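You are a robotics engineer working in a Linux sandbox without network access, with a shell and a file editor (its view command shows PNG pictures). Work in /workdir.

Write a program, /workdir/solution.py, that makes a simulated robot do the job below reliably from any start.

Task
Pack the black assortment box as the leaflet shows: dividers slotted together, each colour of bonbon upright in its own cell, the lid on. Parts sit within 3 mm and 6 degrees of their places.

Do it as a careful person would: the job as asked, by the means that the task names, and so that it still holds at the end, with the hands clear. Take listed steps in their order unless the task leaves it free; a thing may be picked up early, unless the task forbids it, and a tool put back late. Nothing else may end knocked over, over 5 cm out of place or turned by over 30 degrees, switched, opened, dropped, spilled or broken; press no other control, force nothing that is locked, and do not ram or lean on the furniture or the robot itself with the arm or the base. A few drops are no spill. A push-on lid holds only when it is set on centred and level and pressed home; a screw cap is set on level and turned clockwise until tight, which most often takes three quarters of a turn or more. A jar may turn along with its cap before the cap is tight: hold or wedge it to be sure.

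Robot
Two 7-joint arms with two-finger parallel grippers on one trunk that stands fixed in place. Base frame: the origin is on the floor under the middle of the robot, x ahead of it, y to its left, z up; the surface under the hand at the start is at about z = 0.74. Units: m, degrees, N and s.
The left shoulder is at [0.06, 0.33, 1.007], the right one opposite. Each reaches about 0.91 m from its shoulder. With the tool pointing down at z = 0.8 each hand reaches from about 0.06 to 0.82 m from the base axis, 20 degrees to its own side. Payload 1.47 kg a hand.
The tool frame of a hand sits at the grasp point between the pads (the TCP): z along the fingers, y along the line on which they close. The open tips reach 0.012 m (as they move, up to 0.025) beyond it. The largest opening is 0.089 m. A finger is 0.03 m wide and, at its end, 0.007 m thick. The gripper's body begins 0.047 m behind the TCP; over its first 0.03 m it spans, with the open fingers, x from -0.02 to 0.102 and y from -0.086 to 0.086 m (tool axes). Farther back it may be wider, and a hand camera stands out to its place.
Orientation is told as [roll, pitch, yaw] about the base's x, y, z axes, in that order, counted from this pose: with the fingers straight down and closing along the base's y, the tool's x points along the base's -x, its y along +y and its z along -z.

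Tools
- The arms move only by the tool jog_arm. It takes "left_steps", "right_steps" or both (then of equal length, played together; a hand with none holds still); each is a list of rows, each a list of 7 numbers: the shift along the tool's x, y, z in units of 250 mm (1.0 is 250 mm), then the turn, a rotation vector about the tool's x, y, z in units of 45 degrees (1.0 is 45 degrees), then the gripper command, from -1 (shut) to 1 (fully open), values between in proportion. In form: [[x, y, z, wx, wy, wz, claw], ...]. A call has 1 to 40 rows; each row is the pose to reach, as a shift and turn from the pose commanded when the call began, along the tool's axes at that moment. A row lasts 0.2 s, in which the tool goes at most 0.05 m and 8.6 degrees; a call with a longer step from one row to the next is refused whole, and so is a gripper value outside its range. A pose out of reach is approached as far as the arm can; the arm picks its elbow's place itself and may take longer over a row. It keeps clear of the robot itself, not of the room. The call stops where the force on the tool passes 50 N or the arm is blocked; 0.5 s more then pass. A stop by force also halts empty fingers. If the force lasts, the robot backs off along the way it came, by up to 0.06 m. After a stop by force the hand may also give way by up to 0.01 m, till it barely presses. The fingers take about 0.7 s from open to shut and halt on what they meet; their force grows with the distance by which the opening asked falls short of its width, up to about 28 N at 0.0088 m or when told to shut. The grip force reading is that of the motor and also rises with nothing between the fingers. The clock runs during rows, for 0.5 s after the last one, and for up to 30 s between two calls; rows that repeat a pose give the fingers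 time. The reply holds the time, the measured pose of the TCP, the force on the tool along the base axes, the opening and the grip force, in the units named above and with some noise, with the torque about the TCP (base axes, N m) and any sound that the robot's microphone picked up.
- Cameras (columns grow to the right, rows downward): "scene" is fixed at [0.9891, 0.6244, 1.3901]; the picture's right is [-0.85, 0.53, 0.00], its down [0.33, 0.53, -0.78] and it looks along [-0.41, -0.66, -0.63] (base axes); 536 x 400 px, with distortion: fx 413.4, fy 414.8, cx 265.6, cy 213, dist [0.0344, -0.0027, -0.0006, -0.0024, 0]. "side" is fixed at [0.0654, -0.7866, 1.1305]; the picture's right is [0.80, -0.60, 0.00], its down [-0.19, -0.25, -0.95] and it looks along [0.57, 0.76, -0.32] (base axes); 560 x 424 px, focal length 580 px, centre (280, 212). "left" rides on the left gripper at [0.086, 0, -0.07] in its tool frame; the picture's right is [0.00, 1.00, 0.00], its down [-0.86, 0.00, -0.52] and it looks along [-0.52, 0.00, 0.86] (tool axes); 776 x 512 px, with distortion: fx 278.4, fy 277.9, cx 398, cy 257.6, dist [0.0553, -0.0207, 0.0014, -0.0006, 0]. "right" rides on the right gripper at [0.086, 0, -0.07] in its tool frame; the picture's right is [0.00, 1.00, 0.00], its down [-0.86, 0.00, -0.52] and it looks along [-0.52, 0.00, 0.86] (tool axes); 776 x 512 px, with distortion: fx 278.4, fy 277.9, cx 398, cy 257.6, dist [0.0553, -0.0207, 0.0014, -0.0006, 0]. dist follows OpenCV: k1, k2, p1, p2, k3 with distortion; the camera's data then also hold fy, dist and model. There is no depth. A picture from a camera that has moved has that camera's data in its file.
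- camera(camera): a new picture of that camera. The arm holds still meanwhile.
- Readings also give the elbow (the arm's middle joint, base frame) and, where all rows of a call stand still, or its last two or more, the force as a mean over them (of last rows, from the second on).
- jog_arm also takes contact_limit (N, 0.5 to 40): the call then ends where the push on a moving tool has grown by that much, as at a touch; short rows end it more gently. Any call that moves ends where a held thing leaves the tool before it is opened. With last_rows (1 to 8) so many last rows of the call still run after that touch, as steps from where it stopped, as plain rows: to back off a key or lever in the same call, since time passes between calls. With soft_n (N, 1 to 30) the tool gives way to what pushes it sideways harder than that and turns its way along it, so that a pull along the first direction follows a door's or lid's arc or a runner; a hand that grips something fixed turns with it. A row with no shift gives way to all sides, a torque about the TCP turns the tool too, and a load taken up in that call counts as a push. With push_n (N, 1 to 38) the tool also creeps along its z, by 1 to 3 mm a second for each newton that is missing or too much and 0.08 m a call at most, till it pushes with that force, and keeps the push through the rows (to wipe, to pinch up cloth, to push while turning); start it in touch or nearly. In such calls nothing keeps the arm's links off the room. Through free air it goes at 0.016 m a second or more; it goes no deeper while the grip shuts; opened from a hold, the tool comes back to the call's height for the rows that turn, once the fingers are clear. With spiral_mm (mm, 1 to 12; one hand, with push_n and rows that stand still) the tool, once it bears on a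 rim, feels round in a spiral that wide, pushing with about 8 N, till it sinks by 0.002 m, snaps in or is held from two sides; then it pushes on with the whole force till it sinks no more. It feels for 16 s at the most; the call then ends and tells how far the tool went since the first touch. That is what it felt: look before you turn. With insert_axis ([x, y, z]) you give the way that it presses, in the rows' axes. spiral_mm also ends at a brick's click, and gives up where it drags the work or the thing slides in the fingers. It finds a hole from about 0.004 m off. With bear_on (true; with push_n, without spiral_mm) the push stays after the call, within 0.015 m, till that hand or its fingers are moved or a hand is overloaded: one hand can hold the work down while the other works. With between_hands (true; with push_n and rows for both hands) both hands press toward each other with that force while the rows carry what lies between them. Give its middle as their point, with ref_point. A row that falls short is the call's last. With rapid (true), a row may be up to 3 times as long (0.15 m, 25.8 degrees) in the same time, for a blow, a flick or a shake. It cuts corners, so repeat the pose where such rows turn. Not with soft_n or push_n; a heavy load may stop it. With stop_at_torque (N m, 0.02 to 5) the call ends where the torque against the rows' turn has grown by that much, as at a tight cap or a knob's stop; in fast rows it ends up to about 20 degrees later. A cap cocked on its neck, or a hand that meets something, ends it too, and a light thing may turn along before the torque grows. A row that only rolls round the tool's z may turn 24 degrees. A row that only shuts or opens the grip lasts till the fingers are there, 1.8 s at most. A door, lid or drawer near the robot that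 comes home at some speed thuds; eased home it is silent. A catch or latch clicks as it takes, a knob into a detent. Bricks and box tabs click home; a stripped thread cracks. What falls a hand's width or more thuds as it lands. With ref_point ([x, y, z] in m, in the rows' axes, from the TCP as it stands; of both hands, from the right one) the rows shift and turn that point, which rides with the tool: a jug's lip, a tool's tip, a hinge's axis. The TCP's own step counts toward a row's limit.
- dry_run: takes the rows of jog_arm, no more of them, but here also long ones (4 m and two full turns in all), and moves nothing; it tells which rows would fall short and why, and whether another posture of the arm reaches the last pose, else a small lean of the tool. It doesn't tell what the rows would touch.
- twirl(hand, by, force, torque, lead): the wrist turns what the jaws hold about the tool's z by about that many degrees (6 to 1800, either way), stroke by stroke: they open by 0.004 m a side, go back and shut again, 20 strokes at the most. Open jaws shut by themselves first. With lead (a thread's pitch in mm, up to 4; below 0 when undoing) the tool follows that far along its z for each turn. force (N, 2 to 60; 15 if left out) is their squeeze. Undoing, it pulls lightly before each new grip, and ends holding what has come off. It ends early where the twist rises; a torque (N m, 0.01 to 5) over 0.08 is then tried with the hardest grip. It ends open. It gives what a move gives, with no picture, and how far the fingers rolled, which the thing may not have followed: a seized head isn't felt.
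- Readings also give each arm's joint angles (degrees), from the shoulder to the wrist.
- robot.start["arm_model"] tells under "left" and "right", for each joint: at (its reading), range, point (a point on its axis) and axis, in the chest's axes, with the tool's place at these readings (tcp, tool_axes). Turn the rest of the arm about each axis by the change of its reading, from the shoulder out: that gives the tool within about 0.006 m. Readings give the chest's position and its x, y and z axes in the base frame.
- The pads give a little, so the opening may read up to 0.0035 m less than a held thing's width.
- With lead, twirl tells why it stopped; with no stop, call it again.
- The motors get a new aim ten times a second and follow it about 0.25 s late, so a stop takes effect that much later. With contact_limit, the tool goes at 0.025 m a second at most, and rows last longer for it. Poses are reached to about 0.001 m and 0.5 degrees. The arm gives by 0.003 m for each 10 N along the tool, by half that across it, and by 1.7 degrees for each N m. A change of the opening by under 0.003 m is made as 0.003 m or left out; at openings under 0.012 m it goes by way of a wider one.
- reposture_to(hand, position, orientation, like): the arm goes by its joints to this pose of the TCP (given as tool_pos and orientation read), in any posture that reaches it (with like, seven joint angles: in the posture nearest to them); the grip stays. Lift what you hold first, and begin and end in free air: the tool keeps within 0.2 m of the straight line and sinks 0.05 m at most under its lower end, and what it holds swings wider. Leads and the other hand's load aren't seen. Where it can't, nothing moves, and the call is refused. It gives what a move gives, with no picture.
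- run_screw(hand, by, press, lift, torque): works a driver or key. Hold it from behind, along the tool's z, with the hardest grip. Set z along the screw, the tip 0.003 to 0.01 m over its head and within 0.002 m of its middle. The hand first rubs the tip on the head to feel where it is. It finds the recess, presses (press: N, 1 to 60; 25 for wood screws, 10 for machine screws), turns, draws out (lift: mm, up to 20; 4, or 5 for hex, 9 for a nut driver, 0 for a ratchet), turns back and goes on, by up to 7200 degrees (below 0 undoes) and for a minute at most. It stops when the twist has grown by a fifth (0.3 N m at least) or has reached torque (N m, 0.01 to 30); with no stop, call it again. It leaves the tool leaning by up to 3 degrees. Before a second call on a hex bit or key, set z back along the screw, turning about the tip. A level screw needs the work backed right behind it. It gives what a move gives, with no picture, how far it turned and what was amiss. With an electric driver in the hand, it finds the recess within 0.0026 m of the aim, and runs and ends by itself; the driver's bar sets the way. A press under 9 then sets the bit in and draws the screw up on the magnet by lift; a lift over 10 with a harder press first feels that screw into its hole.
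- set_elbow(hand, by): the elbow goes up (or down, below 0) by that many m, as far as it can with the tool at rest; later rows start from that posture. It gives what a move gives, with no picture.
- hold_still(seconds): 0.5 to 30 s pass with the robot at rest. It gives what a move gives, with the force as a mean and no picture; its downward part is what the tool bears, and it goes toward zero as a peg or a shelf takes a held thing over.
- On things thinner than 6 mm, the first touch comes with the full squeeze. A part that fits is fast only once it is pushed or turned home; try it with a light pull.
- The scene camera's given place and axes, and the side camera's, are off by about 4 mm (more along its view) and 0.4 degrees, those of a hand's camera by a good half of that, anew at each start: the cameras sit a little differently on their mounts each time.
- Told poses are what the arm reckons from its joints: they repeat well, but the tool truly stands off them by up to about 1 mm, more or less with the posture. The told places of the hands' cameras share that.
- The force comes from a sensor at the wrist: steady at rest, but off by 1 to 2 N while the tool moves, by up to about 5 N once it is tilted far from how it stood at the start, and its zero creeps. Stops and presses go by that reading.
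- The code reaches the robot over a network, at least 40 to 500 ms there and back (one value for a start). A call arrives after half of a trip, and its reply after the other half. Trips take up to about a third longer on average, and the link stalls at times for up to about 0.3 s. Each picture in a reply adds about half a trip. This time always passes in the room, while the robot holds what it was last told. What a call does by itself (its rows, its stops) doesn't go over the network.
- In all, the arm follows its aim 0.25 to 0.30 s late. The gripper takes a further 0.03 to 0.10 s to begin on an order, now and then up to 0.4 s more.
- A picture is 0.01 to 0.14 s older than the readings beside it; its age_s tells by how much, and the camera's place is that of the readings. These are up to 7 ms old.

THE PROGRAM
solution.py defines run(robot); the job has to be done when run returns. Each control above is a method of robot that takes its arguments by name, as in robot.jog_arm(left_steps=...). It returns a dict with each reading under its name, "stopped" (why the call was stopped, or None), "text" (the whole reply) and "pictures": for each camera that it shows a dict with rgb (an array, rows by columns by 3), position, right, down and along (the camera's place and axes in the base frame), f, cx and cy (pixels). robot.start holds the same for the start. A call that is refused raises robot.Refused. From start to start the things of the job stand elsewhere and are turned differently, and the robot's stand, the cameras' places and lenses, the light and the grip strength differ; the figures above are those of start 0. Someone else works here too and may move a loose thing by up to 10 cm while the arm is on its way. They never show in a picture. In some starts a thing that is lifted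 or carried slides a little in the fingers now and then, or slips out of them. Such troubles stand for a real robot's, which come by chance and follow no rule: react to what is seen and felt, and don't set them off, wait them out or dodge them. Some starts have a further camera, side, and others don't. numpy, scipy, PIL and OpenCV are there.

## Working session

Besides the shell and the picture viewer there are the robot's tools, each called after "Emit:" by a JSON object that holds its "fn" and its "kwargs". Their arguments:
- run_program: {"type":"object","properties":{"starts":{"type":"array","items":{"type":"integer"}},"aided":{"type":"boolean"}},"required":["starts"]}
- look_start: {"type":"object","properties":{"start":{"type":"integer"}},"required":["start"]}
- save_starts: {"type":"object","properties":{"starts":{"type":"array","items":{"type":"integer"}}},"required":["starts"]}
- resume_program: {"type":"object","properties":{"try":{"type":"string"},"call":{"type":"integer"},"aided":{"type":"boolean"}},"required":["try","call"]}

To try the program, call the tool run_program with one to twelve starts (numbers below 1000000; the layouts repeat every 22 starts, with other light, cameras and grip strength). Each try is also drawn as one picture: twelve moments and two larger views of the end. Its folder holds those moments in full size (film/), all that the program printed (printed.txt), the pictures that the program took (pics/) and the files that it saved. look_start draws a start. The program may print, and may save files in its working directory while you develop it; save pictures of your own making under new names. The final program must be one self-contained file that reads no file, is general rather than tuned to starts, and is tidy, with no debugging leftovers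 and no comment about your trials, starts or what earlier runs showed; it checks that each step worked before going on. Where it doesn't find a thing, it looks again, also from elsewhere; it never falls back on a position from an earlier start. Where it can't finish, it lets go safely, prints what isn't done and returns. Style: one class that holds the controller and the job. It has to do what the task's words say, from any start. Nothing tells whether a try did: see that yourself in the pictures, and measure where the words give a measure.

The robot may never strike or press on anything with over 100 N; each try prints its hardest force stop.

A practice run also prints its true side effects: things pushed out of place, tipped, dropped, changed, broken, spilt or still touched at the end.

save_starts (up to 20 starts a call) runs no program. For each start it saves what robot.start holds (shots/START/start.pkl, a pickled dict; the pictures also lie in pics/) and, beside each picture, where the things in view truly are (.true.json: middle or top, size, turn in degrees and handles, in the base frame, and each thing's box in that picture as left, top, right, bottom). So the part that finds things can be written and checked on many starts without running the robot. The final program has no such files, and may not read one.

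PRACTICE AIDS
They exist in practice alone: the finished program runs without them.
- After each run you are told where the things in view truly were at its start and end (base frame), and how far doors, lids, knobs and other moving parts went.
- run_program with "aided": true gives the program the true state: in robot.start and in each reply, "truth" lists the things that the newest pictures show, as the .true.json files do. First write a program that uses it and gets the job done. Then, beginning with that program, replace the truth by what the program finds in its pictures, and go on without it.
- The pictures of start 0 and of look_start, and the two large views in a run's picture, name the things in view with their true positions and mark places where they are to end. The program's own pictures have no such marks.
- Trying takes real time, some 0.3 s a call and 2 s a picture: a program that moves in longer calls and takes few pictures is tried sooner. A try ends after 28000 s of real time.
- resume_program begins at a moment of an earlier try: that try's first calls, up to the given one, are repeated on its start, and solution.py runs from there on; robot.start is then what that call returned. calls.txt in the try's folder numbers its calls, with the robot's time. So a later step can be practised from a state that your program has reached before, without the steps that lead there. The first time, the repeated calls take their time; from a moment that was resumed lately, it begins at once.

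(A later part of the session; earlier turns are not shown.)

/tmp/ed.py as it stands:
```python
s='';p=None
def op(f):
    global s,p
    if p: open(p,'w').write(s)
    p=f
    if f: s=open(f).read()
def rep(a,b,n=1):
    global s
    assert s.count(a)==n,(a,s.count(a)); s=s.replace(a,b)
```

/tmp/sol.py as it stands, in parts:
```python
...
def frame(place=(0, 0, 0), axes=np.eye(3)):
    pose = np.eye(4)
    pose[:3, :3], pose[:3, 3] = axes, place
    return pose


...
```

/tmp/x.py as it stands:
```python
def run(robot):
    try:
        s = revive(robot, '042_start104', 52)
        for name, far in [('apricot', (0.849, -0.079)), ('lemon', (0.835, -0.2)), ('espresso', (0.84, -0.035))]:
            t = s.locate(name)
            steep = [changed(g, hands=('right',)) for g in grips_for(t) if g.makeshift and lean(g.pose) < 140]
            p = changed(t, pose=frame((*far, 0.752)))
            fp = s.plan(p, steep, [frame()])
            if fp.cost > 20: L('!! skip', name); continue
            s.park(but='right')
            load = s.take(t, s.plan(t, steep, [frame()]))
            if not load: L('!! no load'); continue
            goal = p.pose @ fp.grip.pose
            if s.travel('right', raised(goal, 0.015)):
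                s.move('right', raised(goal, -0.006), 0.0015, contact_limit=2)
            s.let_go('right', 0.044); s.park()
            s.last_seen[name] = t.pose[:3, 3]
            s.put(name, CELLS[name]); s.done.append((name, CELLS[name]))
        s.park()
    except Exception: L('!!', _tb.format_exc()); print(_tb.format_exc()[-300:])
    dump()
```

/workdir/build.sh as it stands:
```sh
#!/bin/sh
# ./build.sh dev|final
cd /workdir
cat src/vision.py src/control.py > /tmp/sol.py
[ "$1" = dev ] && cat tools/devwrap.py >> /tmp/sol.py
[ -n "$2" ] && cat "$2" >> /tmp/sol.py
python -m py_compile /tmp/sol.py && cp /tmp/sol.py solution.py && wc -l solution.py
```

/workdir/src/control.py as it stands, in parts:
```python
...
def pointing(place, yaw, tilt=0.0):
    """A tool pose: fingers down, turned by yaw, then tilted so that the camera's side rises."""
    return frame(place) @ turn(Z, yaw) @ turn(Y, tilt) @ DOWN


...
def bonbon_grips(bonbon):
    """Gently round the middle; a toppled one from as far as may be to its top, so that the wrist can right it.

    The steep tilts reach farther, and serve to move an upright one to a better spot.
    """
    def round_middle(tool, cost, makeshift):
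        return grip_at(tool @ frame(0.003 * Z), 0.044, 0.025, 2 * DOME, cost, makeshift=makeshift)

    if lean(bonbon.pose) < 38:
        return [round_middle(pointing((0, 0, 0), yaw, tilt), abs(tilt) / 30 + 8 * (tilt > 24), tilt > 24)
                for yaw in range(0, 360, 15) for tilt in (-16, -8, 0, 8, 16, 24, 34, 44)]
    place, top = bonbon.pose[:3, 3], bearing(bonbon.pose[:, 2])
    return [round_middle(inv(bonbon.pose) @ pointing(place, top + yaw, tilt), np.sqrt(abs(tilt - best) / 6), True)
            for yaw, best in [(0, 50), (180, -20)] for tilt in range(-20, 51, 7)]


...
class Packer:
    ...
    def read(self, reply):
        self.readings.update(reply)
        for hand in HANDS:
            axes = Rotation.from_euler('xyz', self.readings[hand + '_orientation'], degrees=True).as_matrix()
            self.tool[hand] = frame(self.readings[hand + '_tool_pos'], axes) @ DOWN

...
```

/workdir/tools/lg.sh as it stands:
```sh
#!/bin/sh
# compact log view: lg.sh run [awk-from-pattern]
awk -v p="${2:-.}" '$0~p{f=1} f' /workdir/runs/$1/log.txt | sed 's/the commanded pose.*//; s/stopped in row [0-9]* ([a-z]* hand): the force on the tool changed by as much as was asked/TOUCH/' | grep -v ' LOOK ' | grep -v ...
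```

```bash
cd /workdir && cat > /tmp/e.py <<'E'
exec(open('tools/ed.py').read())
op('src/control.py')
rep("""        return [round_middle(pointing((0, 0, 0), yaw, tilt), abs(tilt) / 30 + 8 * (tilt > 24), tilt > 24)
                for yaw in range(0, 360, 15) for tilt in (-16, -8, 0, 8, 16, 24, 34, 44)]
""","""        return [round_middle(pointing((0, 0, 0), yaw, tilt) @ frame(0.005 * steep * X), abs(tilt) / 30 + 8 * steep, steep)
                for yaw in range(0, 360, 15) for tilt in (-16, -8, 0, 8, 16, 24, 34, 44) for steep in [tilt > 24]]
""".replace("pointing((0, 0, 0), yaw, tilt) @ frame(0.005 * steep * X), abs(tilt) / 30 + 8 * steep, steep)","pointing((0, 0, 0), yaw, tilt) @ frame(0.005 * far * X), abs(tilt) / 30 + 8 * far, far)").replace("for steep in","for far in"))
op(None)
E
python3 /tmp/e.py; ./build.sh dev /tmp/x.py; sed -n '/^def bonbon_grips/,/^def grips_for/p' src/control.py; awk 'length>120' src/*.py
```

```text
1621 solution.py
def bonbon_grips(bonbon):
    """Gently round the middle; a toppled one from as far as may be to its top, so that the wrist can right it.

    The steep tilts reach farther, and serve to move an upright one to a better spot.
    """
    def round_middle(tool, cost, makeshift):
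        return grip_at(tool @ frame(0.003 * Z), 0.044, 0.025, 2 * DOME, cost, makeshift=makeshift)

    if lean(bonbon.pose) < 38:
        return [round_middle(pointing((0, 0, 0), yaw, tilt) @ frame(0.005 * far * X), abs(tilt) / 30 + 8 * far, far)
                for yaw in range(0, 360, 15) for tilt in (-16, -8, 0, 8, 16, 24, 34, 44) for far in [tilt > 24]]
    place, top = bonbon.pose[:3, 3], bearing(bonbon.pose[:, 2])
    return [round_middle(inv(bonbon.pose) @ pointing(place, top + yaw, tilt), np.sqrt(abs(tilt - best) / 6), True)
            for yaw, best in [(0, 50), (180, -20)] for tilt in range(-20, 51, 7)]


def grips_for(thing):
```

Emit:
{"fn": "resume_program", "kwargs": {"try": "042_start104", "call": 52, "aided": true}}

```text
start 104: the program ran to its end; ended at 356 s after 114 calls; force stops 0; side effects: none; picture: runs/050_start104/film.png
truly, at the start (base frame, m): long divider middle [0.572, 0.136, 0.755], turned -92.0 degrees; short divider middle [0.492, 0.138, 0.755], turned -92.0 degrees; short divider middle [0.532, 0.137, 0.755], turned -92.0 degrees; lemon bonbon middle [0.54, -0.026, 0.753], turned -80.0 degrees; espresso bonbon middle [0.658, -0.126, 0.753], turned 18.0 degrees; cherry bonbon middle [0.668, -0.187, 0.753], turned -24.0 degrees; apricot bonbon middle [0.786, -0.078, 0.753], turned 138.0 degrees; coconut bonbon middle [0.634, 0.116, 0.753], turned -128.0 degrees; lime bonbon middle [0.588, -0.179, 0.761], turned -97.0 degrees; clear gift lid middle [0.742, 0.198, 0.766], turned -99.0 degrees; rose bonbon middle [0.497, -0.209, 0.761], turned -115.0 degrees; blueberry bonbon middle [0.531, -0.284, 0.761], turned -115.0 degrees; divider holder middle [0.532, 0.137, 0.746], turned -92.0 degrees;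 marble slab middle [0.514, -0.247, 0.744], turned -115.0 degrees; assortment box middle [0.653, 0.01, 0.751], turned -90.0 degrees
truly, at the end (base frame, m): long divider middle [0.654, 0.009, 0.757], turned -90.0 degrees; short divider middle [0.654, 0.03, 0.757], turned 0.0 degrees; short divider middle [0.655, -0.012, 0.757], turned 0.0 degrees; lemon bonbon middle [0.675, -0.033, 0.759], turned -137.0 degrees; espresso bonbon middle [0.658, -0.126, 0.753], turned 18.0 degrees; cherry bonbon middle [0.668, -0.187, 0.753], turned -24.0 degrees; apricot bonbon middle [0.634, 0.009, 0.759], turned -3.0 degrees; coconut bonbon middle [0.634, 0.116, 0.753], turned -128.0 degrees; lime bonbon middle [0.588, -0.179, 0.761], turned -97.0 degrees; clear gift lid middle [0.742, 0.198, 0.766], turned -99.0 degrees; blueberry bonbon middle [0.531, -0.284, 0.761], turned -115.0 degrees; marble slab middle [0.514, -0.247, 0.744], turned -115.0 degrees; rose bonbon middle [0.497, -0.209, 0.761], turned -115.0 degrees; divider holder middle [0.531, 0.137, 0.746], turned -92.0 degrees
```

```bash
cd /workdir && tools/lg.sh 050_start104 | grep -E 'PLAN|!!|== PUT|stance|CELL|set_gap|set_down|take [lr]' | cut -c1-175 | head -90
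```

```text
   PLAN apricot [849 -79 752] lean 0 right yaw -180 tilt 44 cost 10.08 crowd 0.18 room 0.028 twist -32 spare 0.042
   PLAN apricot [785 -82 753] lean 0 right yaw -165 tilt 44 cost 9.30 crowd 0.00 room 0.084 twist -8 spare 0.109
7 t119 take r [774.3 -81.5 770.3] e[0.5 -0.3 0.0]0.1 F[-0.1 -0.3 0.2] g44.0/0.0 q[28 -4 -25]
   FIT stance apricot [786.1 -78.1 748.3] y-24.6 l10.5 d[1.0 0.1 -2.7][6.9 8.1 -24.9] 0.82/56 TRUE [786 -78 753] y138 t0
10 t122 take/close_on/set_gap r [774.9 -80.8 768.2] e[0.1 0.3 0.4]0.1 F[0.1 -0.5 0.5] g27.6/6.2 q[28 -4 -25]
13 t130 let_go/set_gap r [836.9 -78.7 768.2] e[0.0 -0.1 -0.2]0.0 F[0.1 -0.5 0.0] g43.5/0.1 q[42 -37 9]
== PUT apricot at call 15
   !! search_box apricot
   !! search apricot
   PLAN apricot [848 -79 753] lean 0 right yaw -180 tilt 44 cost 10.03 crowd 0.14 room 0.028 twist -32 spare 0.043
   FIT stance apricot [848.5 -79.2 752.0] y-0.0 l0.0 d[0.1 0.0 -0.6][0.0 -0.0 -0.0] 0.59/17 TRUE [848 -79 753] y123 t0
36 t181 take r [837.1 -78.4 771.4] e[0.3 0.8 0.1]0.2 F[0.3 -0.7 0.2] g43.5/0.2 q[40 -33 13]
   FIT stance apricot [848.1 -78.9 753.9] y-72.4 l10.0 d[-0.4 0.3 1.9][8.3 6.8 -72.4] 0.80/53 TRUE [848 -79 753] y123 t0
39 t184 take/close_on/set_gap r [835.9 -79.1 772.9] e[-0.5 -0.2 -0.3]0.4 F[0.6 -0.5 0.4] g27.2/5.7 q[40 -33 13]
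   !! start_afresh apricot right
   !! set_down
40 t189 start_afresh/empty/set_down/travel r [429.2 -55.5 789.1] e[-0.0 0.7 -0.7]0.3 F[0.4 -0.5 0.0] g27.2/5.4 q[40 4 -2]
41 t193 start_afresh/empty/set_down r [429.3 -56.3 773.0] e[0.1 -0.1 4.2]0.3 F[0.0 -0.7 0.6] g27.2/5.1 q[39 4 -1] TOUCH; 
42 t194 start_afresh/empty/let_go/set_gap r [429.3 -56.4 772.9] e[0.0 -0.1 -0.1]0.0 F[-0.1 -0.5 0.4] g43.5/0.0 q[39 4 -1]
   !! search apricot
   PLAN apricot [440 -49 758] lean 0 left yaw -135 tilt -0 cost -0.32 crowd 0.00 room 0.356 twist 90 spare 0.188
49 !! REPOSTURE right [23.8, -32.6, -39.2, 137.6, -21.1, 70.2, -3.1] None
52 t216 take l [440.5 -48.8 773.8] e[-0.6 0.1 -1.6]0.3 F[0.2 -0.2 -0.2] g44.4/0.0 q[41 4 92]
   FIT stance apricot [440.8 -49.4 752.2] y-0.0 l0.0 d[-0.3 -0.5 -1.1][0.0 -0.0 -0.0] 0.86/88 TRUE [440 -50 753] y153 t0
54 t218 take/close_on/set_gap l [440.5 -48.7 774.5] e[-0.4 0.2 -0.4]0.1 F[0.1 -0.4 -0.1] g27.2/5.9 q[41 4 92]
58 t229 drop_in/let_go/set_gap l [633.5 8.8 794.2] e[0.3 0.0 -0.3]0.1 F[0.0 -0.4 -0.2] g29.5/0.0 q[13 24 -65]
   CELL [0.7 0.6] apricot [633.2 9.0] TRUE [634 9 759] y-3 t0
   PLAN lemon [835 -200 752] lean 0 right yaw -180 tilt 44 cost 9.35 crowd 0.00 room 0.040 twist -19 spare 0.088
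63 !! REPOSTURE left [23.8, -32.7, -39.0, 137.7, -21.3, 70.2, -2.8] None
   PLAN lemon [539 -25 755] lean 0 right yaw 150 tilt 44 cost 9.24 crowd 0.00 room 0.328 twist -88 spare 0.211
66 t248 take r [529.8 -21.1 769.9] e[-0.2 0.2 -0.4]0.2 F[0.4 -0.2 0.0] g43.5/0.2 q[33 14 133]
   FIT stance lemon [540.0 -26.8 752.1] y-0.0 l0.0 d[-0.2 0.3 1.1][0.0 0.0 -0.0] 0.84/57 TRUE [540 -26 753] y-80 t0
69 t251 take/close_on/set_gap r [529.5 -20.9 770.8] e[-0.4 0.1 -0.6]0.3 F[0.4 -0.5 0.2] g27.2/5.4 q[33 14 133]
72 t260 let_go/set_gap r [823.1 -199.7 770.6] e[0.0 -0.1 -0.1]0.0 F[0.3 -0.3 0.1] g44.0/0.1 q[2 5 74]
75 !! REPOSTURE right [23.4, -32.5, -38.8, 137.7, -21.0, 70.1, -3.1] None
== PUT lemon at call 75
   !! search_box lemon
   !! search lemon
   PLAN lemon [835 -201 751] lean 0 right yaw 30 tilt -16 cost 4.48 crowd 0.05 room 0.045 twist -157 spare 0.006
96 t316 take r [829.0 -202.1 771.5] e[-0.6 0.4 -0.2]0.2 F[0.0 -1.0 0.1] g44.0/0.0 q[17 -29 146]
   FIT stance lemon [833.9 -200.3 752.1] y-0.0 l0.0 d[-0.9 -0.8 1.5][0.0 -0.0 -0.0] 0.77/85 TRUE [835 -200 753] y-51 t0
99 t320 take/close_on/set_gap r [828.1 -203.4 772.9] e[-0.6 -0.0 -0.3]0.2 F[0.2 -0.8 0.2] g27.2/5.7 q[18 -29 146]
104 t334 drop_in/let_go/set_gap r [672.0 -27.8 796.5] e[-0.1 0.1 -0.1]0.1 F[-0.1 -0.8 -0.1] g29.5/0.0 q[32 -2 -81]
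   CELL [0.3 0.1] lemon [674.7 -33.8] TRUE [675 -33 759] y-137 t0
   PLAN espresso [840 -35 752] lean 0 right yaw -180 tilt 44 cost 9.51 crowd 0.00 room 0.036 twist -37 spare 0.034
   PLAN espresso [657 -124 756] lean 0 right yaw -165 tilt 44 cost 9.24 crowd 0.00 room 0.212 twist -9 spare 0.240
110 t348 take r [646.7 -129.0 771.4] e[0.4 -0.0 -0.1]0.2 F[0.2 -0.9 0.3] g43.5/0.1 q[-0 31 -43]
   FIT stance espresso [657.4 -125.7 744.3] y-2.3 l177.2 d[-0.1 0.3 -7.9][-179.6 3.6 4.4] 0.98/43 TRUE [658 -126 753] y18 t0
112 t349 take/let_go/set_gap r [646.6 -129.2 771.5] e[0.2 -0.2 0.1]0.1 F[0.4 -0.9 0.3] g43.5/0.0 q[-0 31 -43]
   !! take failed espresso
!! no load
```

```bash
cd /workdir && grep -n "def best_stance" -A45 src/*.py | head -120; wc -l src/*.py
```

```text
src/vision.py:572:def best_stance(bonbon, views):
src/vision.py-573-    """A bonbon fitted anew: as it was thought to stand, unless another stance suits the views much better."""
src/vision.py-574-    def merit(found):
src/vision.py-575-        return found.share - lean(found.pose) / 1000 - 0.4 * np.mean([cup_for_dome(found, view) for view in views])
src/vision.py-576-
src/vision.py-577-    best = refine(bonbon, views)
src/vision.py-578-    if merit(best) < 0.8 - lean(best.pose) / 1000:
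src/vision.py-579-        place = frame(best.pose[:3, 3])
src/vision.py-580-        others = [fit_thing(bonbon.name, place @ stance, views, (3, 3, 3, tilt, tilt, 0), (7, 4, 3, 2, 2))
src/vision.py-581-                  for stance in STANCES[:1] + STANCES[1::2] + UPTURNED for tilt in [10 * (lean(stance) > 1)]]
src/vision.py-582-        best = max([best] + others, key=lambda found: merit(found) + 0.07 * (found is best))
src/vision.py-583-    for level in (TABLE + DOME_HEIGHT, TABLE + SLAB + DOME_HEIGHT):
src/vision.py-584-        if lean(best.pose) < 8 and abs(best.pose[2, 3] - level) < 0.0035:
src/vision.py-585-            best = fit_thing(best.name, frame((*best.pose[:2, 3], level)), views, (3, 3, 0.3, 0, 0, 0), (4, 3, 2, 2))
src/vision.py-586-    return best
src/vision.py-587-
src/vision.py-588-
src/vision.py-589-def offset_in_cell(name, seat, view):
src/vision.py-590-    """How far a bonbon stands from the middle of its cell; None if it isn't seen upright there."""
src/vision.py-591-    bright = changed(view, image=2 * view.image)
src/vision.py-592-    fits = [fit_thing(name, seat @ frame((x, y, 0)), [bright], (3, 3, 0.3, 0, 0, 0), hidden=HIGH)
src/vision.py-593-            for x, y in product((-0.004, 0, 0.004), repeat=2)]
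src/vision.py-594-    return next(((found.pose - seat)[:3, 3] * (1, 1, 0)
src/vision.py-595-                 for found in good(fits, 0.6, 22)[:1] if has_its_colour(found, view)), None)
src/vision.py-596-
src/vision.py-597-
src/vision.py-598-def find_filled(seats, view):
src/vision.py-599-    """The one of these cells whose pale floor is covered, or None."""
src/vision.py-600-    tones = tones_round(view, np.array(seats)[:, :3, 3], 0.006 * RING)
src/vision.py-601-    unlike = norm((tones - CELL_FLOOR) * (1, 1, 0.5), axis=2).mean(1)
src/vision.py-602-    return seats[unlike.argmax()] if unlike.max() > 0.19 else None
src/vision.py-603-
src/vision.py-604-
src/vision.py-605-def bare_table(views):
src/vision.py-606-    """The cells of the table's map in which one of the views shows wood."""
src/vision.py-607-    grid = table_grid(MAP_CELL)
src/vision.py-608-    bare = np.zeros(grid.shape[:2], bool)
src/vision.py-609-    for view in views:
src/vision.py-610-        pixels = project(view, grid)
src/vision.py-611-        tone = sample(view.tone, pixels)
src/vision.py-612-        wood = (sample(view.clear, pixels) > 0) & (norm(tone[..., :2], axis=2) < 0.11) & (tone[..., 2] > -0.7)
src/vision.py-613-        _, labels, sizes, _ = cv2.connectedComponentsWithStats(
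src/vision.py-614-            cv2.morphologyEx(np.uint8(wood), cv2.MORPH_OPEN, np.ones((3, 3), np.uint8)), connectivity=4)
src/vision.py-615-        bare |= (labels > 0) & (sizes[labels, cv2.CC_STAT_AREA] * MAP_CELL ** 2 > 0.008)
src/vision.py-616-    return bare
src/vision.py-617-
  856 src/control.py
  642 src/vision.py
 1498 total
```

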